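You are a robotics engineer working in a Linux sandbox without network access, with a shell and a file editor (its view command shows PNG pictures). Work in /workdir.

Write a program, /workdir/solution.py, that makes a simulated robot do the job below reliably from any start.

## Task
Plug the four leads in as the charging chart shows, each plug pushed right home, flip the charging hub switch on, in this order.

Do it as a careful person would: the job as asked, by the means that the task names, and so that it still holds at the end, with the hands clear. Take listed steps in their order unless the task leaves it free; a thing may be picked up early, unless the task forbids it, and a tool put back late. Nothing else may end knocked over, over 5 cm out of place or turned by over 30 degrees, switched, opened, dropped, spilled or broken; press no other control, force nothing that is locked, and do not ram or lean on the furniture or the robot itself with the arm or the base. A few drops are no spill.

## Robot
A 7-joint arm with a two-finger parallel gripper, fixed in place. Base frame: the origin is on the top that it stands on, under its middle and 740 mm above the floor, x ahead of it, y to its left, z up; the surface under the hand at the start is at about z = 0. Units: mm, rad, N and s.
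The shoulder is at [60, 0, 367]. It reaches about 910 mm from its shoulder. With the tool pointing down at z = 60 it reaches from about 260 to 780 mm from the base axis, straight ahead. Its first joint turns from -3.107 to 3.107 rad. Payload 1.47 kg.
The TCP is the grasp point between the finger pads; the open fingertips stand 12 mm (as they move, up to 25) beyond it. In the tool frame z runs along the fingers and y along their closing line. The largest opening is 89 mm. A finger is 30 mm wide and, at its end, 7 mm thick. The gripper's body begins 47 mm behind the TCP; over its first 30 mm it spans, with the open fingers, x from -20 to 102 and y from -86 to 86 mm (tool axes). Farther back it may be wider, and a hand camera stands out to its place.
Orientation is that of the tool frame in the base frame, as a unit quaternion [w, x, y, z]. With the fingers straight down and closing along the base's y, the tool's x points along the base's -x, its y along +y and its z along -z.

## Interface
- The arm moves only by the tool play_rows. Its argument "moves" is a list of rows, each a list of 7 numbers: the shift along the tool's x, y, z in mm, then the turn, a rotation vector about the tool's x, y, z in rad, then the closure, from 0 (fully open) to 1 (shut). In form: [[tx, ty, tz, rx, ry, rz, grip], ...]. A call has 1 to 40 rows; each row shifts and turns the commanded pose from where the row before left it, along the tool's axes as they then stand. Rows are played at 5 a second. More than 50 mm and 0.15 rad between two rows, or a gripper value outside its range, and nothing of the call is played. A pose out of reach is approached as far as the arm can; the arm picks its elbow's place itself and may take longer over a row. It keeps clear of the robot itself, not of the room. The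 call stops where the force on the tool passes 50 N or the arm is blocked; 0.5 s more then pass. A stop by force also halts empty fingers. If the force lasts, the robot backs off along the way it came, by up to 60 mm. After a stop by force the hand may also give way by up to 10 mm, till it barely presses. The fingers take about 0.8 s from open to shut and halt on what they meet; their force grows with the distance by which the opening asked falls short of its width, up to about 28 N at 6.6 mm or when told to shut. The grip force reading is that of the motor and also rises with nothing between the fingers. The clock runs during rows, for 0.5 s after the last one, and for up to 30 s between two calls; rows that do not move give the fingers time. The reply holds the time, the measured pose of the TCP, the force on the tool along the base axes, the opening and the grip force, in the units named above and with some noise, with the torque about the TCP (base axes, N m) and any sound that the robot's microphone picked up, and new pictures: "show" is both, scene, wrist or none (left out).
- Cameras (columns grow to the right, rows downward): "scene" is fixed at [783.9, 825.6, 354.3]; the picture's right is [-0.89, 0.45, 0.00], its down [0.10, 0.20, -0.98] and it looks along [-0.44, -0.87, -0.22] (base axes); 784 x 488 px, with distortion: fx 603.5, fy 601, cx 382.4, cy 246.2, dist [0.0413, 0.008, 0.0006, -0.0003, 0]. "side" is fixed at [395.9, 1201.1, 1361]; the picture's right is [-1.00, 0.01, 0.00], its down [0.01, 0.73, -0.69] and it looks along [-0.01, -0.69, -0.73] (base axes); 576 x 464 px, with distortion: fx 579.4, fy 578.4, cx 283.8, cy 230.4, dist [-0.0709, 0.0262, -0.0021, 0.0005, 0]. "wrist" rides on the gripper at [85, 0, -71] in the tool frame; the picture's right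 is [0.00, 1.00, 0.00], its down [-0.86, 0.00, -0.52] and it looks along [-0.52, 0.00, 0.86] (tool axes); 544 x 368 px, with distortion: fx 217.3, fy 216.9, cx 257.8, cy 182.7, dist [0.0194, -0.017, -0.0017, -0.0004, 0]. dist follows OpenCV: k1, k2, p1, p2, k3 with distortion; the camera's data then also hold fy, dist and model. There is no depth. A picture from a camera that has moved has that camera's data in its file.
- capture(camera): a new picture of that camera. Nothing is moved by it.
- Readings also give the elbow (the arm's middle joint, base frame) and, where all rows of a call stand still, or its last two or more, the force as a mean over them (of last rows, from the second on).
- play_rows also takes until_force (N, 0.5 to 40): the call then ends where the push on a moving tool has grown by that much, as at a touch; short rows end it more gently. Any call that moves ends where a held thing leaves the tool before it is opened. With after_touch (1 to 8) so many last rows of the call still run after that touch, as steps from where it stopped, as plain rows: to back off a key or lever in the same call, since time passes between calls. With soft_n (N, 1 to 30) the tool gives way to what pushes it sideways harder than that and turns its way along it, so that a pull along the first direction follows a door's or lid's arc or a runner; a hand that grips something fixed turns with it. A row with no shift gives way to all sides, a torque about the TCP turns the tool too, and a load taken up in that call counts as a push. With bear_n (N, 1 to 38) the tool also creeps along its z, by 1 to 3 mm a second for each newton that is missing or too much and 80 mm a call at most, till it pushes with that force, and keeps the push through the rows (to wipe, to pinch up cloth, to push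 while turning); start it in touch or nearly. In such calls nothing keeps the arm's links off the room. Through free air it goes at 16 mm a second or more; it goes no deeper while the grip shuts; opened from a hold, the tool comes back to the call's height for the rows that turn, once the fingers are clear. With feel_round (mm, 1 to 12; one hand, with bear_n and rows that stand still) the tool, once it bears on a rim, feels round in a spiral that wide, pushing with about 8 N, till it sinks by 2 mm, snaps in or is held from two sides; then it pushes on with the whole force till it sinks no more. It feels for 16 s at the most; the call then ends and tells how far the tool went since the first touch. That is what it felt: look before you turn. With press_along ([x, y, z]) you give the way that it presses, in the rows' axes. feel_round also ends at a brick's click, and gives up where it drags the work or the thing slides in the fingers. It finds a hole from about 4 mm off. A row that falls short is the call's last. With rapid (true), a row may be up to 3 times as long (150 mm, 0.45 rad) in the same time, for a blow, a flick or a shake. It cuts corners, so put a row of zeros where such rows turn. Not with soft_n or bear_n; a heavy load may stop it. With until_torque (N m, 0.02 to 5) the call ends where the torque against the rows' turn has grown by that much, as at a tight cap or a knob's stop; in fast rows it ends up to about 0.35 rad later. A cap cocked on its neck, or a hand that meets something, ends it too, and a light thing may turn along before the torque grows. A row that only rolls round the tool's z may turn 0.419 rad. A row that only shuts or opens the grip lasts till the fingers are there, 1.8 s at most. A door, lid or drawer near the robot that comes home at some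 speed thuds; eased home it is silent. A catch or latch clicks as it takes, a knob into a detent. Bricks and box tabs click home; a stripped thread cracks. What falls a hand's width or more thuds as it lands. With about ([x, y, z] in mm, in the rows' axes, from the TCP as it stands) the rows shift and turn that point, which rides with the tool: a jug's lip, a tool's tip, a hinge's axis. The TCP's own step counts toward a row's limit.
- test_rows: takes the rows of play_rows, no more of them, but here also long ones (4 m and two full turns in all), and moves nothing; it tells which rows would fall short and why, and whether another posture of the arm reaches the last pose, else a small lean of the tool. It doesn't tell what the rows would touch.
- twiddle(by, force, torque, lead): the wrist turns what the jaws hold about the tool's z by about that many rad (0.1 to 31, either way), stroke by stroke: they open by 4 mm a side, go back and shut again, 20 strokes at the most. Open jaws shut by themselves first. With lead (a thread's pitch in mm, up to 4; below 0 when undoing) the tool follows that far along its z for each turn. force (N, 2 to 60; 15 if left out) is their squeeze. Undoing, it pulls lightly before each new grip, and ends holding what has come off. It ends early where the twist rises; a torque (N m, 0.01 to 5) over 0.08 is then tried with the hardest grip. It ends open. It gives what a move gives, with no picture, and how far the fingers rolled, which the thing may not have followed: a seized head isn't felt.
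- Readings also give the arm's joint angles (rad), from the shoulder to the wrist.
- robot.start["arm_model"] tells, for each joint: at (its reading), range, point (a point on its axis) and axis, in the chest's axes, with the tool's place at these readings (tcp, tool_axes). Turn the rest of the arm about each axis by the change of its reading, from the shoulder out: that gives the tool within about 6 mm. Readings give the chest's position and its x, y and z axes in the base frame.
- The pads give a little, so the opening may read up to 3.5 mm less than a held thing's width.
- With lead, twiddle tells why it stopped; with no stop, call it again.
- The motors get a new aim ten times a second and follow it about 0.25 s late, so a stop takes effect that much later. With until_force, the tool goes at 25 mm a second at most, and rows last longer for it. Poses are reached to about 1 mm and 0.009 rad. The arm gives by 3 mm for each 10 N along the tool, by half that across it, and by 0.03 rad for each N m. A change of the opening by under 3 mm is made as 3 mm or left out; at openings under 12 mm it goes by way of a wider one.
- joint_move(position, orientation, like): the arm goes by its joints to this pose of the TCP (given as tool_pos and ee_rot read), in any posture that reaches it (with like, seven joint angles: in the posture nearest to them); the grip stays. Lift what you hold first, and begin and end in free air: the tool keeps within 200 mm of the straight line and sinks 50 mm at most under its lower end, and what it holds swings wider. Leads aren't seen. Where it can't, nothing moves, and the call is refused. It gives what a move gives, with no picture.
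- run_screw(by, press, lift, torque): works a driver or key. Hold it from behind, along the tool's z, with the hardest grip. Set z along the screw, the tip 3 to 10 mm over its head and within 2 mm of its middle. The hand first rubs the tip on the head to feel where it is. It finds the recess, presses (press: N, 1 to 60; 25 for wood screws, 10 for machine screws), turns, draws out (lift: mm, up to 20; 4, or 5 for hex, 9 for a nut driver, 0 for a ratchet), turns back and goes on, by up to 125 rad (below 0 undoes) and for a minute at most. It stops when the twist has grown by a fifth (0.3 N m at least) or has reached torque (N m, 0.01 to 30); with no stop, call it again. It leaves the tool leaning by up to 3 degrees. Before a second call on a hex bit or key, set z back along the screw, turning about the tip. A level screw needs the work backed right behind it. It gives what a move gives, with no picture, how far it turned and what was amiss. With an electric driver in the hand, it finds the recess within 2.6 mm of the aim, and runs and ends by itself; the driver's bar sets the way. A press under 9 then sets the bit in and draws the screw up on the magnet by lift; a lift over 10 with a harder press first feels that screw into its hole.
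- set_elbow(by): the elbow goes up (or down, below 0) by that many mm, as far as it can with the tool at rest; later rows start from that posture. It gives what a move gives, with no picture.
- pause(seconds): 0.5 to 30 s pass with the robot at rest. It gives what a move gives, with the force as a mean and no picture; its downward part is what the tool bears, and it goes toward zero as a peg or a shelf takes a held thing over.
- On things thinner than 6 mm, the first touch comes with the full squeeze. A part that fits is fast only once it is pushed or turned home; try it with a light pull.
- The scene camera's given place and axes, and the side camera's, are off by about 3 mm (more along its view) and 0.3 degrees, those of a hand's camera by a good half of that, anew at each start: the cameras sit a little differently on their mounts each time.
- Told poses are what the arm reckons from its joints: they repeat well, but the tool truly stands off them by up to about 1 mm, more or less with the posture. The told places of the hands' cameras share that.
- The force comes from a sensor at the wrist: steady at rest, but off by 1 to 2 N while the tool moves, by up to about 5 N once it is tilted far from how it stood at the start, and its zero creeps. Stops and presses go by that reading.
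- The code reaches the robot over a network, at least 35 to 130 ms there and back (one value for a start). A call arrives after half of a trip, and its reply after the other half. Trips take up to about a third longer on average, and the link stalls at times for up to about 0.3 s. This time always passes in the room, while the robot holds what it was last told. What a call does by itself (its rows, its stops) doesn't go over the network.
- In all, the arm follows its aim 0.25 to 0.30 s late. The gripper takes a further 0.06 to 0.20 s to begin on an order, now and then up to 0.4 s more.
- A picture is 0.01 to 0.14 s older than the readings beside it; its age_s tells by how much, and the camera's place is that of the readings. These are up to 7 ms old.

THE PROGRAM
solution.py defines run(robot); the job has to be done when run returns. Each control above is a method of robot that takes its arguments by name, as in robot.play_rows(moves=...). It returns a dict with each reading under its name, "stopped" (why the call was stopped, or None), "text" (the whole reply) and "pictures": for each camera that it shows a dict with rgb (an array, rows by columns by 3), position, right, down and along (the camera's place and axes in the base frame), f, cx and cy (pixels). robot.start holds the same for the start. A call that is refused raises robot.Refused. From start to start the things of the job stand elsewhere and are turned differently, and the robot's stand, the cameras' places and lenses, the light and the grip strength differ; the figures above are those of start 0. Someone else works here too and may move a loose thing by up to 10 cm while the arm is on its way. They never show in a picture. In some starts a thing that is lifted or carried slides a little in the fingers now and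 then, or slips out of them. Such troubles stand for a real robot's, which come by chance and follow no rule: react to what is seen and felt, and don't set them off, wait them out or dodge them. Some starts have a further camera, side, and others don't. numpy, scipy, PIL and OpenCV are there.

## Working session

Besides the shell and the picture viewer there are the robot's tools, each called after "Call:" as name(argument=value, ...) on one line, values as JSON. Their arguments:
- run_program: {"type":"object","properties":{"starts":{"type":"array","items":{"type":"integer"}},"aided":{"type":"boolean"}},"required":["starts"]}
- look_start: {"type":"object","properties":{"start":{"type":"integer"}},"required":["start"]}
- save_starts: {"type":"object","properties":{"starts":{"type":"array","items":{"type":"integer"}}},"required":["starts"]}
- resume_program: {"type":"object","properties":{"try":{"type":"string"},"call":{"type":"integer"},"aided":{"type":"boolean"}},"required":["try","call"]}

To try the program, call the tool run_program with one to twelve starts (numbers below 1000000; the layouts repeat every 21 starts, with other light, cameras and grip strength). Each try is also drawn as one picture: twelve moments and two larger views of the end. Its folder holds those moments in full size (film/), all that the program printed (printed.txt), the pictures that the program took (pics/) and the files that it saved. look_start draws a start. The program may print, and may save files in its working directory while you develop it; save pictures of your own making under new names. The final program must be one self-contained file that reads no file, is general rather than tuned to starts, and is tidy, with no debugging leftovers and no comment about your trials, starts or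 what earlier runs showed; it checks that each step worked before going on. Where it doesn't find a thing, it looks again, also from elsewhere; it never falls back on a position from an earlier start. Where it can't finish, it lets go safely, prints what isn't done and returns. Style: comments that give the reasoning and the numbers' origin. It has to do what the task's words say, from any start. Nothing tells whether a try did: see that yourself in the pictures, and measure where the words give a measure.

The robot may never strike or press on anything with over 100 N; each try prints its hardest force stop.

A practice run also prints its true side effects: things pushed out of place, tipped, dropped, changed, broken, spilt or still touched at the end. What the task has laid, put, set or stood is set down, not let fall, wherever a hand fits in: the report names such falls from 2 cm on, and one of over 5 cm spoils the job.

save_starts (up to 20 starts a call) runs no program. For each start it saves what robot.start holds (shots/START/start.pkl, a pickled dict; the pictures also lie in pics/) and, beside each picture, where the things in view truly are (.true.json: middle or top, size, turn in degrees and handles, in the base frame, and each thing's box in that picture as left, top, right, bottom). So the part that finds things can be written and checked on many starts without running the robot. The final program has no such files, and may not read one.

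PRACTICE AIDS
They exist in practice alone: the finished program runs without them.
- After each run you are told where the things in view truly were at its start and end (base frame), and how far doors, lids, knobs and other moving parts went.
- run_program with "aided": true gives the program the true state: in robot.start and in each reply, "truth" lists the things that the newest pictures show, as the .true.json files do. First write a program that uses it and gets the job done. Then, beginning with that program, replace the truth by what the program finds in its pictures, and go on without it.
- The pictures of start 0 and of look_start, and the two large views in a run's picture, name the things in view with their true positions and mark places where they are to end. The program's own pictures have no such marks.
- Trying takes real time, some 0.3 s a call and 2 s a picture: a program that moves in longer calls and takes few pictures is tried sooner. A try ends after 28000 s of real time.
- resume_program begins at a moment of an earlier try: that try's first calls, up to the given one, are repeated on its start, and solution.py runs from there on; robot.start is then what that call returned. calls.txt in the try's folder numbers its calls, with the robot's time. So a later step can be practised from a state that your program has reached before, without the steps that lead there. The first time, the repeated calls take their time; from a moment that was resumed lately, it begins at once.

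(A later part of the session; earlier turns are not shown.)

```bash
cd /workdir; cat src/a_head.py src/b_arm.py src/c_plugs.py
```

```text
"""Plug four leads into a charging hub and its docks as the chart shows, then switch the hub on.

The hand camera finds the hub, the docks, the chart and the plugs. Each plug is taken from above
by its sides, measured in the fingers, lined up with its socket and pushed till it snaps home.
A plug that lies badly is first laid out in the open. Units are mm, rad and N.
"""
import collections
import contextlib
import copy
import itertools

import cv2
import numpy as np
from scipy import ndimage
from scipy.optimize import least_squares
from scipy.spatial.transform import Rotation

UP = np.array([0.0, 0.0, 1.0])


class Trouble(Exception):
    """A step did not work out; the caller looks again or tries another way."""


MISHAPS = (Trouble, ValueError, IndexError, cv2.error)      # the others come of a fit that has nothing to go on


# ---------------------------------------------------------------- geometry

def unit(v):
    return v / np.linalg.norm(v)


def heading(yaw):
    return np.array([np.cos(yaw), np.sin(yaw), 0.0])


def wrap(angle):
    return (angle + np.pi) % (2 * np.pi) - np.pi


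def turn(rotvec):
    return cv2.Rodrigues(np.asarray(rotvec, float))[0]


def turn_between(a, b):
    """The rotation vector, in a's axes, that takes the frame a to the frame b."""
    return Rotation.from_matrix(a.T @ b).as_rotvec()


def yaw_of(v):
    return np.arctan2(v[1], v[0])


def frame(yaw, roll=0.0, dip=0.0):
    """Axes of a thing whose x points along yaw, dips below the level, and is what it is rolled about."""
    return turn([0, 0, yaw]) @ turn([0, dip, 0]) @ turn([roll, 0, 0])


def tool_frame(yaw, lean=0.0, roll=0.0):
    """Fingers down and the camera looking along yaw; lean puts the fingertips ahead of the wrist."""
    return frame(yaw, roll) @ turn([0, -lean, 0]) @ np.diag([-1.0, 1.0, -1.0])


def box_points(x, y, z, spacing=14.0):
    """Points spread over the faces of the box that spans the three ranges."""
    axes = [np.linspace(a, b, int(np.ceil(abs(b - a) / spacing)) + 1) for a, b in (x, y, z)]
    grid = np.stack(np.meshgrid(*axes, indexing="ij"), -1)
    shell = np.ones(grid.shape[:3], bool)
    shell[1:-1, 1:-1, 1:-1] = False
    return grid[shell]


def box_distance(points, low, high):
    """Distance of points from an axis-aligned box, below zero inside it."""
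    d = np.maximum(low - points, points - high)
    return np.linalg.norm(np.maximum(d, 0), axis=-1) + np.minimum(d.max(-1), 0)


class View:
    """A picture with its camera's model; shift corrects the camera's told place."""

    def __init__(self, picture, shift=0.0):
        self.rgb = np.asarray(picture["rgb"], np.float32)
        self.place = np.asarray(picture["position"], float) + shift
        u, _, v = np.linalg.svd(np.array([picture[k] for k in ("right", "down", "along")], float))
        self.axes = u @ v
        self.focal = np.array([picture["f"], picture.get("fy", picture["f"])])
        self.centre = np.array([picture["cx"], picture["cy"]]) - 0.5       # counted from the first pixel's middle
        self.dist = np.asarray(picture.get("dist", np.zeros(5)), float)
        self.free = np.ones(self.rgb.shape[:2], np.float32)     # 0 where the hand hides the room
        self.leads = np.zeros_like(self.free)                   # 1 where a lead shows; see paint

    def pixel(self, points):
        q = (np.asarray(points, float) - self.place) @ self.axes.T
        depth = np.maximum(q[..., 2], 1.0)
        x, y = q[..., 0] / depth, q[..., 1] / depth
        k1, k2, p1, p2, k3 = self.dist
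        r = np.minimum(x * x + y * y, 2.6)      # the lens model folds back beyond the picture's corners
        g = 1 + r * (k1 + r * (k2 + r * k3))
        bent = np.stack([x * g + 2 * p1 * x * y + p2 * (r + 2 * x * x),
                         y * g + p1 * (r + 2 * y * y) + 2 * p2 * x * y], -1)
        return bent * self.focal + self.centre

    def ray(self, pixels):
        pixels = np.asarray(pixels, float)
        matrix = np.array([[self.focal[0], 0, self.centre[0]], [0, self.focal[1], self.centre[1]], [0, 0, 1]])
        flat = cv2.undistortPoints(pixels.reshape(-1, 1, 2), matrix, self.dist).reshape(pixels.shape)
        rays = np.concatenate([flat, np.ones(flat.shape[:-1] + (1,))], -1) @ self.axes
        return rays / np.linalg.norm(rays, axis=-1, keepdims=True)

    def on_plane(self, pixels, point, normal):
        rays = self.ray(pixels)
        return self.place + rays * ((point - self.place) @ normal / (rays @ normal))[..., None]

    def sample(self, image, points):
        """The image's values where a grid of points shows; zero outside the picture."""
        at = np.clip(self.pixel(points), -9, 9999).astype(np.float32)
        return cv2.remap(image, at[..., 0], at[..., 1], cv2.INTER_LINEAR)


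def plane_grid(origin, across, along, columns, rows):
    return origin + columns[None, :, None] * across + rows[:, None, None] * along


def level_grid(origin, yaw, ahead, aside):
    return plane_grid(origin, heading(yaw), heading(yaw + np.pi / 2), ahead, aside)


# ---------------------------------------------------------------- the arm

FULL_OPENING = 89.0
FINGER_HALF = 15.0                          # a finger is 30 wide
CAMERA_AT = np.array([85.0, 0.0, -70.0])    # the hand camera's place in the tool frame
SWIVELS = (0.7, 0.4, 1.05)           # elbow swung this far to the right: clear of the shoulder's and wrist's dead points
FOLD = 2.85         # the robot swings its joints only into postures whose elbow is folded less than this
NEUTRAL = np.array([-1.3, 0.6, 1.4, 2.45, -1.0, 0.8, -1.5])     # such a posture, ahead of the base


def finger_reach(gap):
    """How far the fingertips stand beyond the TCP; felt on the table at five openings."""
    return np.interp(gap, [0, 27, 44, 70, 89], [25.6, 25.6, 24.3, 19.5, 13.0])


def hand_boxes(gap):
    """The hand as boxes in the tool frame, measured in side pictures; the fingertips come first."""
    tip, inner = finger_reach(gap), gap / 2
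    knuckle = 62 + 24 * gap / FULL_OPENING
    boxes = []
    for x, y, z in (((-15, 15), (inner, inner + 7), (tip - 14, tip)),
                    ((-16, 16), (inner, inner + 14), (tip - 45, tip - 14)),
                    ((-13, 13), (inner, (inner + knuckle) / 2 + 8), (tip - 58, tip - 42)),
                    ((-13, 13), (min(inner, 20), knuckle), (-65, tip - 58))):
        boxes += [(x, y, z), (x, (-y[1], -y[0]), z)]
    return boxes + [((-28, 28), (-52, 52), (-85, -44)), ((-39, 39), (-56, 56), (-150, -85)),
                    ((-59, -39), (-22, 22), (-117, -80)),       # a box on the body's front
                    ((72, 108), (-16, 16), (-96, -61)),         # the camera
                    ((39, 75), (-7, 7), (-125, -85)),           # its strut
                    ((-42, 42), (-42, 42), (-260, -150))]       # the wrist


class Kinematics:
    """The arm's joints as robot.start describes them."""

    def __init__(self, start):
        model, chest = start["arm_model"], np.array(start["chest position"])
        self.zero, self.limits = np.array(model["at"]), np.array(model["range"])
        self.points = np.array(model["point"]) + chest
        self.axes = np.array([unit(np.array(a)) for a in model["axis"]])
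        self.tcp, self.tool = np.array(model["tcp"]) + chest, np.array(model["tool_axes"]).T

    def forward(self, joints):
        """The tool's place and axes, and a point on each joint's axis."""
        rot, shift, points = np.eye(3), np.zeros(3), []
        for point, axis, angle in zip(self.points, self.axes, joints - self.zero):
            points.append(rot @ point + shift)
            step = turn(axis * angle)
            shift = shift + rot @ (point - step @ point)
            rot = rot @ step
        return rot @ self.tcp + shift, rot @ self.tool, np.array(points)

    @staticmethod
    def swivel(points):
        """How far the elbow is swung to the right about the line from shoulder to wrist."""
        line = unit(points[5] - points[1])
        up = unit(UP - line * line[2])
        elbow = points[3] - points[1]
        return np.arctan2(elbow @ np.cross(line, up), elbow @ up)

    def solve(self, place, axes, swivel, joints=NEUTRAL):
        """Joint angles for a pose, followed out from a known posture; None if it is too far."""
        def miss(joints, goal, goal_axes):
            p, r, points = self.forward(joints)
            return np.r_[p - goal, 200 * turn_between(goal_axes, r), 60 * (self.swivel(points) - swivel)]

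        first, first_axes, _ = self.forward(joints)
        spin = turn_between(first_axes, axes)
        for share in (0.33, 0.67, 1.0):
            goal = (first + share * (place - first), first_axes @ turn(share * spin))
            fit = least_squares(miss, joints, args=goal, max_nfev=15)
            joints = fit.x
        return joints if np.abs(fit.fun[:6]).max() < 1 else None

    def posture(self, place, axes, may_flip=True):
        """Joint angles for a pose with room to spare at every joint; None if there are none.

        Where the last joint's range ends, a wrist that is flipped over takes it to the range's middle,
        at the cost of 150 in reach. Failing that, the hand is turned the long way round."""
        spare = np.array([0.07] * 6 + [0.13])
        low, high = self.limits[:, 0] + spare, self.limits[:, 1] - spare
        for swivel in SWIVELS:
            joints = self.solve(place, axes, swivel)
            if joints is None:
                continue
            options = [joints, np.r_[joints[:6], wrap(joints[6])]]
            if may_flip and -4.0 < joints[6] < -2.8:
                flipped = joints * [1, 1, 1, 1, 1, -1, 1] + [0, 0, 0, 0, np.pi, 0, np.pi]
                options.insert(0, self.solve(place, axes, swivel, flipped))
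            for joints in options:
                if joints is not None and np.all((joints > low) & (joints < high)):
                    return joints
        return None

    def nudged(self, joints, place):
        """The posture nearest to the given one that has the TCP at about this place."""
        low, high = self.limits[:, 0] + 0.1, self.limits[:, 1] - 0.1
        high[3] = FOLD
        return least_squares(lambda trial: np.r_[self.forward(trial)[0] - place, 80 * (trial - joints)],
                             np.clip(joints, low, high), bounds=(low, high), max_nfev=12).x


class Arm:
    """Moves in the base frame, keeping track of the commanded pose that the rows add to."""

    def __init__(self, robot):
        self.robot = robot
        self.kinematics = Kinematics(robot.start)
        self.camera_shift = np.zeros(3)     # true less told place of the hand camera, tool frame
        self.opening = FULL_OPENING
        self.sounds = ""
        self.note(robot.start)
        self.aim, self.aim_axes = self.place, self.axes

    def note(self, reply):
        w, x, y, z = reply["ee_rot"]
        self.place = np.array(reply["tool_pos"], float)
        self.axes = Rotation.from_quat([x, y, z, w]).as_matrix()
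        self.force = np.array(reply["force"], float)
        self.gap = reply["finger_gap"]
        self.joints = np.array(reply["joint angles"], float)
        self.stopped = reply["stopped"]
        self.fell_short = "out of reach" in reply["text"]
        self.sounds += " ".join(line for line in reply["text"].splitlines() if line.startswith("heard"))

    def is_at(self, place, axes):
        return np.linalg.norm(self.place - place) < 8 and np.linalg.norm(turn_between(self.axes, axes)) < 0.04

    def heard(self, sound):
        return sound in self.sounds

    def rows(self, poses, step=40.0, spin=0.13, start=None):
        place, axes = start or (self.aim, self.aim_axes)
        closure = float(np.clip(1 - self.opening / FULL_OPENING, 0, 1))
        rows = []
        for goal, goal_axes in poses:
            shift, rotvec = goal - place, turn_between(axes, goal_axes)
            count = int(max(1, np.ceil(np.linalg.norm(shift) / step), np.ceil(np.linalg.norm(rotvec) / spin)))
            for k in range(count):
                now = axes @ turn(rotvec * k / count)
                rows.append([*map(float, now.T @ shift / count), *map(float, rotvec / count), closure])
            place, axes = goal, goal_axes
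        return rows

    def play(self, rows, **options):
        """Plays rows; False if the robot stopped early or fell short."""
        for first in range(0, len(rows), 40):
            part = rows[first:first + 40]
            self.note(self.robot.play_rows(moves=part, **options))
            for row in part:
                self.aim = self.aim + self.aim_axes @ row[:3]
                self.aim_axes = self.aim_axes @ turn(row[3:6])
            off, twist = self.place - self.aim, turn_between(self.aim_axes, self.axes)
            load = np.linalg.norm(self.force)
            # At full stretch the arm gives by 1.5 mm for each newton; farther off than that, it has lost the aim.
            lost = np.linalg.norm(off) > 4 + 1.6 * load or np.linalg.norm(twist) > 0.04 + 0.006 * load
            if self.stopped or self.fell_short or lost:
                self.aim, self.aim_axes = self.place, self.axes
                return False
            if load < 2.5:      # in free air the readings scatter round the robot's aim: follow them slowly
                self.aim, self.aim_axes = self.aim + 0.3 * off, self.aim_axes @ turn(0.3 * twist)
        return True

    def move(self, poses, step=40.0, spin=0.13, **options):
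        return self.play(self.rows(poses, step, spin), **options)

    def shift(self, by, step=40.0, **options):
        return self.move([(self.aim + by, self.aim_axes)], step, **options)

    def touch_down(self, depth):
        """Sinks till the table is felt, at 10 mm a second: a stop comes 0.3 s late, and near its base the arm is stiff."""
        self.shift(-depth * UP, step=2, until_force=2.5)

    def reaches(self, poses):
        """Whether the robot says that it can follow these poses from where it stands."""
        try:
            reply = self.robot.test_rows(moves=self.rows(poses, 400.0, 1.0))
        except self.robot.Refused:
            return False
        self.why = reply["text"]    #D
        return "every row is in reach" in reply["text"]

    def grip(self, opening):
        self.opening = opening
        self.play(self.rows([(self.aim, self.aim_axes)] * 3))

    def take_posture(self, place, axes, joints):
        x, y, z, w = map(float, Rotation.from_matrix(axes).as_quat())
        self.note(self.robot.joint_move(position=[*map(float, place)], orientation=[w, x, y, z],
                                        like=[*map(float, joints)]))
        self.aim, self.aim_axes = self.place, self.axes

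    def look(self):
        """A picture from the hand camera, with what the hand hides marked."""
        picture = self.robot.capture(camera="wrist")["pictures"]["wrist"]
        view = View(picture, self.axes @ self.camera_shift)
        for box in hand_boxes(self.gap)[:9]:
            corners = np.array(list(itertools.product(*box))) @ self.axes.T + self.place
            outline = cv2.convexHull(np.clip(view.pixel(corners), -3000, 3000).round().astype(np.int32))
            cv2.fillConvexPoly(view.free, outline, 0.0)
        view.tool = (self.place, self.axes)
        return view


# ---------------------------------------------------------------- plugs and leads in pictures

BODY = 30.0             # a plug's body is this long; 10 of strain relief follow, then the cable
BEVEL = 1.7             # the body's edges are rounded off by about this
CABLE = 4.0             # the cable's thickness
SHOWN = 0.7             # a plug's colour fills 0.8 of its outline or more, a bend of cable 0.6 at most


class Shape:
    """A kind of plug. Its frame lies in the body's front face, x along the tip, y across the flat."""

    def __init__(self, name, width, height, tip, tip_width, tip_height):
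        self.name, self.width, self.height, self.tip = name, width, height, tip
        self.round = width == height
        body = [self.ring(x, width - 2 * less, height - 2 * less, self.round)
                for x, less in ((0, BEVEL), (-BEVEL, 0), (BEVEL - BODY, 0), (-BODY, BEVEL))]
        relief = [self.ring(-BODY, 7, 7, True), self.ring(-BODY - 10, 4.5, 4.5, True)]
        metal = [self.ring(x, tip_width, tip_height, self.round) for x in (0, tip)]
        self.parts = [np.concatenate(part) for part in (body, relief, metal)]

    @staticmethod
    def ring(x, width, height, rounded):
        if rounded:
            return np.array([[x, width / 2 * np.cos(a), height / 2 * np.sin(a)] for a in np.arange(12) * np.pi / 6])
        return np.array([[x, y * (width / 2 - less), z * (height / 2 - BEVEL + less)]
                         for y in (-1, 1) for z in (-1, 1) for less in (0, BEVEL)])

    def rest(self, roll=0.0, dip=0.0):
        """The height of the body's middle when the plug lies on the table, so tilted."""
        return -((np.concatenate(self.parts) + [BODY / 2, 0, 0]) @ frame(0, roll, dip)[2]).min()


# Sizes as measured in close pictures.
WIDE = Shape("wide", 17.0, 10.0, 9.0, 12.0, 4.5)
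NARROW = Shape("narrow", 14.0, 9.0, 6.0, 8.5, 3.0)
ROUND = Shape("round", 11.0, 11.0, 10.0, 5.5, 5.5)


def chroma(rgb, white):
    """Colour as a complex number: its angle is the hue, which shade and blur leave alone."""
    r = rgb / white
    return (r[..., 0] - (r[..., 1] + r[..., 2]) / 2 + 0.866j * (r[..., 1] - r[..., 2])) / (r.mean(-1) + 0.1)


def paint(view, white, colours):
    """Gives the view one layer for each lead colour: how far each pixel is covered by it."""
    tint = chroma(cv2.GaussianBlur(view.rgb, (0, 0), 0.5), white)
    apart = np.array([np.abs(np.angle(tint / colour)) for colour in colours])
    nearest = apart.argmin(0)
    # Highlights keep about half of a lead's saturation; the table shows less than a tenth.
    view.layers = [(np.clip((np.abs(tint) / abs(colour) - 0.2) / 0.35, 0, 1)
                    * (nearest == k) * (apart[k] < 0.45) * view.free).astype(np.float32)
                   for k, colour in enumerate(colours)]
    view.leads = np.max(view.layers, 0)


def inside(outline, pixels):
    """How many pixels deep each pixel lies inside the convex hull of the outline's points."""
    hull = outline[cv2.convexHull(outline.astype(np.float32), returnPoints=False)[:, 0]]
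    edges = np.roll(hull, -1, 0) - hull
    normals = np.c_[-edges[:, 1], edges[:, 0]] / (np.linalg.norm(edges, axis=1)[:, None] + 1e-9)
    return (pixels @ normals.T - (hull * normals).sum(1)).min(1)


class Plug:
    """A plug's pose, how badly its outline matched the pictures (misfit) and how much of it has its colour (shown)."""

    def __init__(self, colour, shape, middle, yaw, roll=0.0, dip=0.0):
        self.colour, self.shape, self.middle = colour, shape, np.asarray(middle, float)
        self.yaw, self.roll, self.dip, self.axes = yaw, roll, dip, frame(yaw, roll, dip)
        self.place = self.middle + BODY / 2 * self.axes[:, 0]
        self.width = np.ptp(shape.parts[0] @ frame(0, roll)[1])     # as it lies
        self.misfit, self.shown = np.inf, 0.0

    def at(self, x):
        return self.place + x * self.axes[:, 0]

    def moved(self, by):
        return Plug(self.colour, self.shape, self.middle + by, self.yaw, self.roll, self.dip)

    def resting(self, table, dip):
        """The plug at the same spot with that dip, just touching the table."""
        middle = np.r_[self.middle[:2], table + self.shape.rest(self.roll, dip)]
        return Plug(self.colour, self.shape, middle, self.yaw, self.roll, dip)

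    def depth(self, view, pixels, part):
        return inside(view.pixel(self.shape.parts[part] @ self.axes.T + self.place), pixels)

    def beside(self, view, points):
        """Which points of a grid show clear of the plug."""
        pixels = view.pixel(points).reshape(-1, 2)
        return np.maximum(self.depth(view, pixels, 0), self.depth(view, pixels, 1)).reshape(points.shape[:2]) < -1.5

    def cover(self, view, pixels, blur):
        """How far the plug's coloured parts would cover these pixels."""
        depth = np.maximum(self.depth(view, pixels, 0), self.depth(view, pixels, 1))
        if (view.place - self.place) @ self.axes[:, 0] > 0:     # seen from ahead, the metal tip hides some
            depth = np.minimum(depth, -self.depth(view, pixels, 2))
        return 0.5 + 0.5 * np.tanh((depth + 0.1) / blur)

    def window(self, view, margin):
        """The pixels round the plug, and what they show: its colour's cover and a weight."""
        scale = view.focal[0] / np.linalg.norm(self.middle - view.place)
        outline = view.pixel(np.concatenate(self.shape.parts[:2]) @ self.axes.T + self.place)
        low = np.maximum(outline.min(0) - margin * scale, 0).astype(int)
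        high = np.minimum(outline.max(0) + margin * scale, np.array(view.free.shape[::-1]) - 1).astype(int)
        pixels = np.stack(np.meshgrid(np.arange(low[0], high[0] + 1), np.arange(low[1], high[1] + 1)), -1).reshape(-1, 2)
        cable = view.pixel(Shape.ring(0, 12, 12, True)[:, None] @ self.axes.T + [self.at(-BODY - 9), self.at(-BODY - 30)])
        pixels = pixels[(inside(outline, pixels) > -margin * scale) & (inside(cable.reshape(-1, 2), pixels) < 0)]
        column, row = pixels.T
        own = view.layers[self.colour][row, column]
        others = ndimage.grey_dilation(view.leads - view.layers[self.colour], 3)[row, column]
        return pixels.astype(float), own, view.free[row, column] * (1 - others) / scale

    def fitted(self, views, free=(0, 1, 3)):
        """The pose that best explains the outline; of x, y, z, yaw, roll and dip only the free ones change."""
        free, first = list(free), np.r_[self.middle, self.yaw, self.roll, self.dip]
        scale = np.array([1, 1, 1, 0.05, 0.15, 0.05])[free]

        def posed(steps):
            v = first.copy()
            v[free] += steps * scale
            return Plug(self.colour, self.shape, v[:3], *v[3:])

        def misses(steps, windows, blur):
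            plug = posed(steps)
            parts = [(plug.cover(view, pixels, blur) - own) * weight
                     for view, (pixels, own, weight) in zip(views, windows)]
            return np.concatenate(parts + [0.02 * steps])       # a weak pull toward the first guess

        steps = np.zeros(len(free))
        for margin, blur in ((7, 1.8), (4, 0.8)):
            windows = [posed(steps).window(view, margin) for view in views]
            steps = least_squares(misses, steps, args=(windows, blur), max_nfev=12, ftol=1e-3).x
        plug = posed(steps)
        wrong = area = coloured = 0.0
        for view in views:
            pixels, own, weight = plug.window(view, 3)
            cover = plug.cover(view, pixels, 0.8)
            wrong += ((cover - own) ** 2) @ weight ** 2
            area += cover @ weight ** 2
            coloured += (cover * own) @ weight ** 2
        whole = len(views) * BODY * plug.width
        plug.shown = coloured / max(area, 0.3 * whole)
        plug.misfit = (wrong + 0.3 * max(0.0, 0.9 * whole - area)) / whole    # what is hidden counts a little
        plug.misfit += 0.05 * abs(np.sin(plug.roll))                          # plugs seldom lie on edge
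        return plug


def spot_plugs(view, colour, shape, table, usable, count=3):
    """Rough poses of plugs of one colour and shape that lie on the table, by a template on its plane."""
    cell = 1.5
    steps = np.arange(-400, 400, cell)
    centre = view.on_plane(view.centre, table * UP, UP)
    grid = level_grid(np.r_[(centre[:2] + view.place[:2]) / 2, table + shape.height / 2], 0, steps, steps)
    own = view.sample(view.layers[colour], grid) * usable(grid)
    rows, columns = np.nonzero(ndimage.uniform_filter(own, 6) > 0.55)
    if not len(rows):
        return []
    crop = np.s_[max(rows.min() - 25, 0):rows.max() + 25, max(columns.min() - 25, 0):columns.max() + 25]
    own, grid = own[crop], grid[crop]
    x, y = np.meshgrid(*[np.arange(-22, 23) * cell] * 2)
    yaws = np.arange(36) * np.pi / 18
    scores = []
    for yaw in yaws:
        along, across = x * np.cos(yaw) + y * np.sin(yaw), np.abs(y * np.cos(yaw) - x * np.sin(yaw))
        body = (np.abs(along) < BODY / 2) & (across < shape.width / 2)
        tail = (along <= -BODY / 2) & (along > -BODY / 2 - 14) & (across < 3)
        rim = (np.abs(along) < BODY / 2 + 7) & (across < shape.width / 2 + 5) & ~body & ~tail
        template = (1.0 * body + 1.0 * tail - 0.8 * rim) / (body | tail).sum()
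        scores.append(cv2.filter2D(own, -1, template.astype(np.float32)))
    best, turned = np.max(scores, 0), np.argmax(scores, 0)
    peaks = np.argwhere((best == ndimage.maximum_filter(best, 13)) & (best > 0.35))
    peaks = sorted(map(tuple, peaks), key=lambda peak: -best[peak])[:count]
    return [Plug(colour, shape, np.r_[grid[peak][:2], table + shape.rest(roll)], yaws[turned[peak]], roll)
            for peak in peaks for roll in ((0.0,) if shape.round else (0.0, np.pi / 2))]


# A point of a cable, its way toward the plug, the run of cable from the plug's middle, and a picture that shows it.
Spot = collections.namedtuple("Spot", "point yaw run view")


def follow_cable(views, plug, table, length):
    """Spots on the cable behind a plug: the smoothest line that keeps to its colour, out of many grown side by side."""
    bends = np.linspace(-0.72, 0.72, 19)
    points, yaws = np.r_[plug.at(-BODY - 8)[:2], table + CABLE / 2][None], np.array([plug.yaw])
    scores, lines, best, found = np.zeros(1), [[]], 0.0, []
    for run in range(int(BODY / 2) + 18, length, 10):
        ways = (yaws[:, None] + bends).ravel()
        back = -np.c_[np.cos(ways), np.sin(ways), 0 * ways]
        steps = np.repeat(points, len(bends), 0)[:, None] + back[:, None] * np.array([4.0, 7.0, 10.0])[:, None]
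        sight = np.array([view.sample(view.free, steps).min(1) > 0.9 for view in views])
        chosen, each = sight.argmax(0), np.arange(len(ways))    # the first picture that shows the step
        own = np.array([view.sample(view.layers[plug.colour], steps).mean(1) for view in views])[chosen, each]
        any_lead = np.array([view.sample(view.leads, steps).mean(1) for view in views])[chosen, each]
        # Its own colour gains, bare table loses, and under another lead it may go either way.
        gains = (scores[:, None] - 0.4 * bends ** 2).ravel() + 0.55 * own + 0.45 * any_lead - 0.5
        order = np.argsort(-gains)
        cells = np.c_[steps[order, -1, :2] / 1.5, ways[order] / 0.15].round()
        kept = order[np.sort(np.unique(cells, axis=0, return_index=True)[1])[:150]]
        kept = kept[gains[kept] > best - 1.8]
        if not len(kept):
            break
        lines = [lines[k // len(bends)] + [Spot(steps[k, -1], ways[k], run, views[chosen[k]])] * int(own[k] > 0.6)
                 for k in kept]
        points, yaws, scores = steps[kept, -1], ways[kept], gains[kept]
        if scores[0] > best:
            best, found = scores[0], lines[0]
    return found


def open_stretches(view, plug, table):
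    """Spots where a lead's cable lies alone and nearly straight, for when it can't be followed from the plug."""
    steps = np.arange(-240.0, 240.0)
    grid = level_grid(np.r_[plug.middle[:2], table + CABLE / 2], 0, steps, steps)
    leads, spots = grid[view.sample(view.leads, grid) > 0.5], []
    for point in grid[view.sample(view.layers[plug.colour], grid) > 0.5][::10]:
        near = leads[np.linalg.norm(leads - point, axis=1) < 20]
        middle, to_plug = near.mean(0), plug.middle - point
        spreads, ways = np.linalg.eigh((near - middle).T @ (near - middle) / len(near))
        # 40 of cable spread by 11.5 along it and by 1.2 across.
        if (spreads[2] > 10 ** 2 and spreads[1] < 1.8 ** 2 and np.linalg.norm(to_plug) > 80
                and all(np.linalg.norm(middle - spot.point) > 20 for spot in spots)):
            spots.append(Spot(middle, yaw_of(ways[:, 2] * (ways[:, 2] @ to_plug)), np.linalg.norm(to_plug), view))
    return spots


def patch_at(view, colour, point, half):
    """One lead's cover in a square of the table, in half millimetres."""
    steps = np.arange(-half, half + 0.1, 0.5)
    return view.sample(view.layers[colour], level_grid(point, 0, steps, steps))


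def runs_under(view, point, colour, other):
    """Whether, about this point, the other lead cuts this one in two and so lies on top of it."""
    pieces, count = ndimage.label(ndimage.binary_opening(patch_at(view, colour, point, 22) > 0.4))
    near = [ndimage.distance_transform_edt(pieces != k, 0.5) < 1.2 * CABLE
            for k in range(1, count + 1) if (pieces == k).sum() > 60]
    return ((patch_at(view, other, point, 22) > 0.6) & (np.sum(near, 0) > 1)).sum() > 12
```

```bash
cd /workdir; cat src/d_room.py src/e_sight.py src/f_hand.py
```

```text
# ---------------------------------------------------------------- the station and what stands round it

class Socket:
    """A port of the hub or a dock's socket; place is its middle in the face."""

    def __init__(self, name, shape, place):
        self.name, self.shape, self.place = name, shape, place
        self.label = self.seen_from = None      # a dock's name as a picture, and the camera's place for it
        self.colour = None      # the lead that the chart assigns to it
        self.filled = self.home = False         # a plug sticks in it; that plug is right home
        self.latched = False    # that plug has been heard to snap in, or has withstood a pull
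        self.askew = False      # a tug on its cable has turned that plug in the socket
        self.way = []           # poses of the tool that lead from where that plug was lifted to where it sits
        self.posture = None     # the joint angles at the first of them
        self.failures = 0       # vain attempts at its plug
        self.balks = 0          # those since the plug was last laid down
        self.pushes = 0         # pushes that it got from behind
        self.jams = 0           # times that it jammed on the way in
        self.squarings = 0      # times that it was squared up in the socket
        self.tumbles = 0        # times that it was found on edge or cornerwise
        self.drawn = 0          # times that it was drawn from under another lead
        self.tried = []         # where it was taken to be laid out

    @property
    def is_near(self):
        """Whether the arm gets here with its wrist flipped over, which then reaches 640."""
        return np.linalg.norm(self.place[:2]) < 620


class Station:
    """The row of hub and docks. Its axes: left as one faces the sockets, outward, up."""

    def __init__(self, origin, yaw):
        self.origin, self.yaw = origin, yaw     # the foot of the hub's face; the way that plugs go in
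        self.inward, self.left = heading(yaw), heading(yaw + np.pi / 2)
        self.axes = np.array([self.left, -self.inward, UP])
        self.ports, self.docks = [], []

    @property
    def sockets(self):
        return self.ports + self.docks

    def at(self, left, out, up):
        return self.origin + np.array([left, out, up]) @ self.axes

    def local(self, points):
        return (points - self.origin) @ self.axes.T

    def obstacles(self):
        """Boxes in the station's axes, measured in pictures and rounded up."""
        boxes = [((-94, -66, 0), (94, 0, 51)), ((-76, -62, 0), (-44, -30, 63)),     # the hub; its switch
                 ((-500, -400, 0), (500, -110, 275))]                               # the chart
        docks = [self.local(dock.place)[0] for dock in self.docks]
        for low, high in [(left - 43, left + 43) for left in docks] or [(-500, -150), (150, 500)]:
            boxes += [((low, -110, 0), (high, 0, 47)),                                          # a dock
                      ((low, -110, 0), (high, -16, 124)), ((low, -110, 0), (high, -30, 240))]   # its device
        for socket in self.sockets:
            if socket.filled:
                left, _, up = self.local(socket.place)
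                boxes.append(((left - 9, 0, 0), (left + 9, BODY + 12, up + 6)))
        return np.array(boxes, float)

    def clearance(self, poses, gap, held=None):
        """The least room between the hand, at any of these poses, and what stands on the table."""
        hand = np.concatenate([box_points(*box) for box in hand_boxes(gap)] + ([] if held is None else [held]))
        points = np.concatenate([hand @ axes.T + place for place, axes in poses])
        plate = box_distance(points, np.array([-300, -140, 0]), np.array([140, 210, 105]))  # the robot's own foot
        column = np.hypot(points[:, 0], points[:, 1]) - 100
        local = self.local(points)
        local = local[local[:, 1] < 120]
        near = [box_distance(local, low, high).min(initial=np.inf) for low, high in self.obstacles()]
        return min(plate.min(), column.min(), *near)


def along_path(start, poses, spacing=25.0):
    """The poses that rows pass through on their way."""
    passed, (place, axes) = [], start
    for goal, goal_axes in poses:
        spin = turn_between(axes, goal_axes)
        count = int(1 + (np.linalg.norm(goal - place) + 120 * np.linalg.norm(spin)) / spacing)
        passed += [(place + k / count * (goal - place), axes @ turn(k / count * spin)) for k in range(1, count + 1)]
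        place, axes = goal, goal_axes
    return passed


# ---------------------------------------------------------------- the camera's place

def camera_shift(view, arm):
    """How far the hand camera sits off its told place (tool frame), from the open fingers' outline."""
    inner, tip = arm.gap / 2, finger_reach(arm.gap)
    edges = []      # points on the outline, each with the edge's direction
    for side in (-1, 1):
        edges += [([FINGER_HALF, side * (inner + y), tip], [0, 1, 0]) for y in (2.5, 3.5, 4.5)]
        edges += [([x, side * inner, tip], [1, 0, 0]) for x in np.linspace(-10, 10, 9)]
        edges += [([-FINGER_HALF, side * inner, tip - z], [0, 0, 1]) for z in np.linspace(5, 28, 9)]
    points, ways = (np.array(part, float) for part in zip(*edges))

    def shown(points):
        return view.pixel(points @ arm.axes.T + arm.place)

    at = shown(points)
    along = shown(points + ways) - at
    normals = np.c_[along[:, 1], -along[:, 0]] / np.linalg.norm(along, axis=1)[:, None]
    pads = shown(np.sign(points) * [0, inner + 3, 0] - [0, 0, 2])
    normals *= np.sign(((at - pads) * normals).sum(1))[:, None]
    steps = np.arange(-9, 9.01, 0.25)
    grey = ndimage.gaussian_filter(view.rgb.mean(2), 0.6)
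    profiles = ndimage.map_coordinates(grey, [at[:, k, None] + normals[:, k, None] * steps for k in (1, 0)])
    slopes = np.gradient(profiles, 0.25, axis=1)
    near = slopes[:, 4:-4].argmax(1)[:, None] + np.arange(9)
    weights = np.take_along_axis(slopes, near, 1)
    weights = np.clip(weights - 0.5 * weights.max(1, keepdims=True), 1e-6, None)
    found = at + normals * ((weights * steps[near]).sum(1) / weights.sum(1))[:, None]
    sharp = slopes.max(1) > 15
    fit = least_squares(lambda shift: ((shown(points - shift) - found) * normals).sum(1) * sharp, np.zeros(3),
                        loss="soft_l1", f_scale=0.2)
    shift = fit.x - [-0.3, 0.0, 1.5]     # what this measure reads for a camera in its told place
    return shift if sharp.mean() > 0.6 and np.abs(shift).max() < 7 else np.zeros(3)


# ---------------------------------------------------------------- hub, docks and chart in pictures

HUB_HALF, HUB_DEPTH, HUB_TOP = 93.0, 64.0, 50.0
PORTS_AT = np.array([60.0, 20.0, -20.0, -60.0])     # ports 1 to 4, to the left of the face's middle
SOCKET_HEIGHT = 29.8                                # of ports and docks' sockets alike
SWITCH_AT = np.array([-60.0, -46.0, 59.0])          # the rocker's top, in the station's axes


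def table_colour(view):
    """The table fills most of the picture's upper half whenever the hand looks down at it."""
    return np.median(view.rgb[:view.rgb.shape[0] // 2].reshape(-1, 3), 0)


def spot_hub(view):
    """The station's rough pose from the hub: a dark box with a red rocker near one end. None if not seen."""
    white = table_colour(view)
    tint = chroma(cv2.GaussianBlur(view.rgb, (0, 0), 0.7), white)
    red = (np.abs(np.angle(tint)) < 0.25) & (np.abs(tint) > 0.45) & (view.free > 0)
    dark = np.maximum(np.clip((0.55 - (view.rgb / white).max(2)) / 0.15, 0, 1), red)[::2, ::2]
    corners = np.array(list(itertools.product((-HUB_HALF, HUB_HALF), (-HUB_DEPTH, 0), (0, HUB_TOP))))
    pixels = np.argwhere(view.free[::2, ::2] > 0)
    dark, pixels = dark[tuple(pixels.T)], 2.0 * pixels[:, ::-1]

    def depth(v, chosen):
        station = Station(np.r_[v[:2], 0], v[2])
        return inside(view.pixel(corners @ station.axes + station.origin), pixels[chosen])

    def contrast(v, chosen):
        deep = depth(v, chosen)
        within, around = dark[chosen][deep > 0], dark[chosen][(deep < 0) & (deep > -8)]
        return within.mean() - around.mean() if min(len(within), len(around)) > 60 else 0.0

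    best, found = 0.5, None
    count, labels = cv2.connectedComponents(cv2.morphologyEx(red.astype(np.uint8), cv2.MORPH_OPEN, np.ones((4, 4))))
    for pixel in ndimage.center_of_mass(red, labels, range(1, count)):
        rocker = view.on_plane(pixel[::-1], SWITCH_AT[2] * UP, UP)
        near = np.linalg.norm(view.on_plane(pixels, 25 * UP, UP) - rocker, axis=1) < 240
        guesses = [np.r_[(rocker - SWITCH_AT @ Station(rocker, yaw).axes)[:2], yaw] for yaw in np.arange(48) * np.pi / 24]
        guess = max(guesses, key=lambda v: contrast(v, near))
        near = np.abs(depth(guess, np.s_[:])) < 14
        if contrast(guess, near) < 0.3:
            continue
        v = least_squares(lambda v: 0.5 + 0.5 * np.tanh(depth(v, near) / 2) - dark[near], guess, x_scale=[1, 1, 0.01]).x
        if contrast(v, np.s_[:]) > best and np.linalg.norm(v[:2] - guess[:2]) < 20:
            best, found = contrast(v, np.s_[:]), Station(np.r_[v[:2], 0], v[2])
    return found


def face_picture(view, station, middle, half_width, half_height, cell=0.25):
    """A patch of the row's face as one who stands before it sees it: grey values, where they count, their places."""
    grid = plane_grid(middle, -station.left, -UP, np.arange(-half_width, half_width + cell / 2, cell),
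                      np.arange(-half_height, half_height + cell / 2, cell))
    return view.sample(view.rgb.max(2), grid), view.sample(view.free * (view.leads < 0.7), grid), grid


def socket_response(grey, clear, shape, cell=0.25):
    """How much each place of a face picture looks like a socket: a dark hole, in a bright rim or wall."""
    x, y = np.abs(np.meshgrid(np.arange(-10, 10 + cell / 2, cell), np.arange(-7, 7 + cell / 2, cell)))
    if shape is WIDE:       # the rim of a port measures 14.2 by 6.8
        depth = np.minimum(6.7 - x, 3.0 - y)
        parts = np.abs(depth) < 0.55, (np.abs(depth) > 1.2) & (depth > -2.4)
    else:                   # a dock's slot measures 10 by 4, its round hole 6.5 across
        depth = 3.25 - np.hypot(x, y) if shape.round else np.minimum(5 - x, 2 - y)
        parts = (depth < -0.2) & (depth > -2.2), depth > 0.2
    kernels = [(part / part.sum()).astype(np.float32) for part in parts]
    shares = [cv2.filter2D(clear, -1, kernel) for kernel in kernels]
    bright, dark = (cv2.filter2D(np.log(grey + 12) * clear, -1, kernel) / (share + 1e-6)
                    for kernel, share in zip(kernels, shares))
    return (bright - dark) * (np.minimum(*shares) > 0.6)


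def spot_socket(view, station, socket, reach):
    """Where a socket shows within reach of its reckoned place, as a point of the face; None if it doesn't."""
    grey, clear, grid = face_picture(view, station, socket.place, reach + 10, reach + 7)
    response = socket_response(grey, clear, socket.shape)[28:-28, 40:-40]
    row, column = np.unravel_index(response.argmax(), response.shape)
    around = response[max(row - 1, 0):row + 2, max(column - 1, 0):column + 2]
    if around.size < 9 or around.min() < (0.06 if socket.shape is WIDE else 0.3):
        return None
    return grid[row + 28, column + 40]


def measure_hub(view, station):
    """The station's pose from the row of ports, whose spacing gives the distance. None if they don't show."""
    best, rough = 0.0, None
    for out, swing in itertools.product(np.arange(-21, 22, 3), np.radians(np.arange(-6, 6.1, 2))):
        trial = Station(station.at(0, out, 0), station.yaw + swing)
        grey, clear, grid = face_picture(view, trial, trial.at(0, 0, SOCKET_HEIGHT), 95, 12, 0.5)
        response = np.minimum(socket_response(grey, clear, WIDE, 0.5), 0.3)[14:-14]
        together = sum(response[:, 80 * k + 20:80 * k + 121] for k in range(4))
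        if together.max() > best:
            row, column = np.unravel_index(together.argmax(), together.shape)
            best, rough = together.max(), Station(grid[row + 14, column + 140] - SOCKET_HEIGHT * UP, trial.yaw)
    if rough is None:
        return None
    seen = [(left, spot_socket(view, rough, Socket("", WIDE, rough.at(left, 0, SOCKET_HEIGHT)), 2.5))
            for left in PORTS_AT]
    seen = [(left, view.pixel(point)) for left, point in seen if point is not None]
    if len(seen) < 3:
        return None

    def misses(v):
        trial = Station(v[:3], v[3])
        shown = [view.pixel(trial.at(left, 0, SOCKET_HEIGHT)) - pixel for left, pixel in seen]
        return np.r_[np.ravel(shown), 0.3 * v[2]]      # the hub stands on the table, at about z = 0

    fit = least_squares(misses, np.r_[rough.origin, rough.yaw], loss="soft_l1", f_scale=0.4, x_scale=[1, 1, 1, 0.01])
    return Station(fit.x[:3], fit.x[3]) if abs(fit.x[2]) < 5 and np.median(np.abs(fit.fun)) < 0.6 else None


def ink(grey):
    """How much darker than its paper each pixel of a line of text is."""
    paper = cv2.morphologyEx(grey, cv2.MORPH_CLOSE, np.ones((len(grey) // 2 | 1,) * 2))
    return 1 - grey / np.maximum(paper, 1)


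def cut_out(text):
    spans = []
    for axis, share in ((1, 0.45), (0, 0.35)):
        profile = ndimage.gaussian_filter1d(text.mean(axis), 1.0)
        marked = np.nonzero(profile >= share * np.percentile(profile, 90))[0]
        spans.append(slice(marked[0], marked[-1] + 1))
    return text[tuple(spans)]


def likeness(name, label):
    """How well a name from the chart matches a dock's label, on which names are 66 to 78 wide."""
    def strokes(text):      # without what is the same all along a line, such as the dock's lower edge
        return cv2.GaussianBlur(text, (0, 0), 1.5) - cv2.blur(text, (41, 1))

    sized = (cv2.resize(name, (2 * width, 2 * height), interpolation=cv2.INTER_AREA)
             for width in range(66, 79) for height in (7, 8, 10))
    return max(cv2.matchTemplate(strokes(label), strokes(text), cv2.TM_CCOEFF_NORMED).max() for text in sized)


def spot_docks(view, station):
    """The docks' sockets in a picture of the row: dark holes in a white face, each with a name below."""
    middle = station.at(station.local(view.place)[0], 0, SOCKET_HEIGHT)
    grey, clear, grid = face_picture(view, station, middle, 170, 16, 0.5)
    responses = [socket_response(grey, clear, shape, 0.5) for shape in (NARROW, ROUND)]
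    wall = cv2.medianBlur(np.clip(grey, 0, 255).astype(np.uint8), 41)
    best = np.max(responses, 0) * (wall > 0.45 * table_colour(view).mean())
    best *= (np.abs(station.local(grid)[..., 0]) > HUB_HALF + 30) & (np.abs(grid[..., 2] - middle[2]) < 7)
    docks = []
    for peak in map(tuple, np.argwhere((best == ndimage.maximum_filter(best, 81)) & (best > 0.55))):
        dock = Socket("dock", (NARROW, ROUND)[int(responses[1][peak] > responses[0][peak])], grid[peak])
        place = spot_socket(view, station, dock, 2)
        sides = view.sample(view.rgb.max(2), (grid[peak] + np.outer([-30, -20, -12, 12, 20, 30], station.left))[None])
        if place is not None and np.median(np.abs(sides / wall[peak] - 1)) < 0.25:
            dock.place, dock.seen_from = place, view.place
            dock.label = ink(face_picture(view, station, place - 19 * UP, 42, 10, 0.5)[0])
            docks.append(dock)
    return docks


def read_chart(view, white):
    """The chart's rows from the top, each as (the bar's colour, the dock's name). None if it is not all seen."""
    tint = chroma(cv2.GaussianBlur(view.rgb, (0, 0), 0.6), white)
    vivid = ((np.abs(tint) > 0.27) & (view.free > 0) & ((view.rgb / white).max(2) > 0.3)).astype(np.uint8)
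    lines = np.zeros_like(vivid)
    for rise in range(-6, 7):
        stroke = cv2.line(np.zeros((13, 51), np.uint8), (0, 6 - rise), (50, 6 + rise), 1)
        lines |= cv2.morphologyEx(vivid, cv2.MORPH_OPEN, stroke)
    count, labels = cv2.connectedComponents(lines)
    bars = []
    for label in range(1, count):
        rows, columns = np.nonzero(labels == label)
        length = np.ptp(columns)
        if length > 55 and len(rows) < length ** 2 / 8:
            ends = np.array([columns.max(), columns.min()], float)     # the hand camera shows the chart upside down
            colour = tint[rows, columns]
            bars.append((np.c_[ends, np.polyval(np.polyfit(columns, rows, 1), ends)],
                         colour[np.abs(colour) >= np.percentile(np.abs(colour), 70)].mean()))
    bars.sort(key=lambda bar: -bar[0][:, 1].mean())
    sheet = np.array([[x, row] for row in range(4) for x in (0, 1)], np.float32)   # bars run from x = 0 to 1
    for group in itertools.combinations(bars[:12], 4):
        ends = np.concatenate([bar[0] for bar in group])
        to_picture = cv2.findHomography(sheet, ends)[0]
        hues = [abs(np.angle(a[1] / b[1])) for a, b in itertools.combinations(group, 2)]
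        if (to_picture is None or min(hues) < 0.25
                or np.abs(cv2.perspectiveTransform(sheet[None], to_picture) - ends).max() > 4):
            continue
        rows = []
        for row, (_, colour) in enumerate(group):   # the name stands in a box at the bar's right end
            box = np.stack(np.meshgrid(np.linspace(1.03, 1.8, 240), row + np.linspace(-0.38, 0.16, 44)), -1)
            at = cv2.perspectiveTransform(box, to_picture).astype(np.float32)
            if cv2.remap(view.free, at, None, cv2.INTER_NEAREST).mean() > 0.97:
                rows.append((colour, cut_out(ink(cv2.remap(view.rgb.mean(2), at, None, cv2.INTER_CUBIC)))))
        if len(rows) == 4:
            return rows
    return None


# ---------------------------------------------------------------- grasps

LEAN = 0.15         # keeps the hand's body off the devices that stand on the docks
LEAST_LEAN = 0.11   # still does so by 3, and leaves the camera more room beside the robot's foot
HOLD_AT = 21.0      # the fingers' middle behind the body's front, which leaves 6 between them and the face
CARRY = 55.0        # a carried plug rides this high: over the plugs that are in already
HOVER = 60.0        # from this height the camera sees the whole plug past the fingers


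class Grasp:
    """The hand's pose for taking what lies at a point of the table by its sides."""

    def __init__(self, point, yaw, width, spare, table, lean=LEAN, roll=0.0):
        self.point, self.yaw, self.width, self.opening = point, yaw, width, width + 2 * spare
        self.spare, self.table, self.axes = spare, table, tool_frame(yaw, lean, roll)
        tips = np.r_[point[:2], table + FINGER_HALF * abs(np.sin(lean)) + (self.opening / 2 + 7) * abs(np.sin(roll))]
        self.place = tips - finger_reach(width) * self.axes[:, 2]

    def raised(self, height, back=0.0):
        return self.place + height * UP - back * heading(self.yaw), self.axes

    def is_like(self, other):
        return np.linalg.norm(self.point - other.point) < 30 and abs(wrap(self.yaw - other.yaw)) < 1

    def patch(self, along, across):
        return level_grid(np.r_[self.point[:2], self.table + CABLE / 2], self.yaw, along, across)

    def litter(self, view, plug):
        """The area of lead (mm2) that the fingers would land on or pinch, other than the plug itself."""
        across = np.arange(self.width / 2 + 2, self.opening / 2 + 8.5)
        patch = self.patch(np.arange(-FINGER_HALF - 1, FINGER_HALF + 2), np.r_[-across, across])
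        between = self.patch(np.arange(-FINGER_HALF, FINGER_HALF), np.arange(-self.width / 2, self.width / 2))
        others = view.leads - view.layers[plug.colour]
        return ((view.sample(view.leads, patch) * plug.beside(view, patch)).sum() + view.sample(others, between).sum()
                + 0.2 * (1 - view.sample(view.free, patch)).sum())


class Held:
    """A plug's pose in the tool frame."""

    def __init__(self, plug, place, axes):
        self.colour, self.shape = plug.colour, plug.shape
        self.place = axes.T @ (plug.place - place) * [1, 0, 1]      # the pads centre it and square it up
        way = unit(axes.T @ plug.axes[:, 0] * [1, 0, 1])
        side = np.array([0.0, -np.sign(way[0]), 0.0])
        self.axes = np.c_[way, side, np.cross(way, side)]

    def tool_pose(self, place, axes):
        """Where the tool has to be for the plug to have this pose."""
        tool_axes = axes @ self.axes.T
        return place - tool_axes @ self.place, tool_axes

    def front(self, arm):
        return arm.place + arm.axes @ self.place

    def plug(self, arm):
        way = arm.axes @ self.axes[:, 0]
        return Plug(self.colour, self.shape, self.front(arm) - BODY / 2 * way, yaw_of(way))

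    def slide(self, view):
        """By how many pixels the body's front and rear show up or down the picture from where they should."""
        place, axes = view.tool
        parts = [view.pixel((part @ self.axes.T + self.place) @ axes.T + place) for part in self.shape.parts[:2]]
        shown, shifts, moved = view.layers[self.colour] > 0.4, np.arange(-14, 15), []
        half = int(0.7 * self.shape.width)
        for end in (parts[0][:, 1].max(), parts[0][:, 1].min()):
            columns, rows = np.meshgrid(round(parts[0][:, 0].mean()) + np.arange(-half, half + 1),
                                        round(end) + np.arange(-7, 8))
            pixels = np.c_[columns.ravel(), rows.ravel()]
            model = (np.max([inside(part, pixels) for part in parts], 0) > 0).reshape(rows.shape)
            wrong = [np.abs(shown[rows + k, columns].mean(1) - model.mean(1)).mean() + 0.004 * abs(k) for k in shifts]
            moved.append(shifts[np.argmin(wrong)] if min(wrong) < 0.3 else shifts[-1])
        return np.array(moved)

    def points(self):
        return np.concatenate(self.shape.parts) @ self.axes.T + self.place
```

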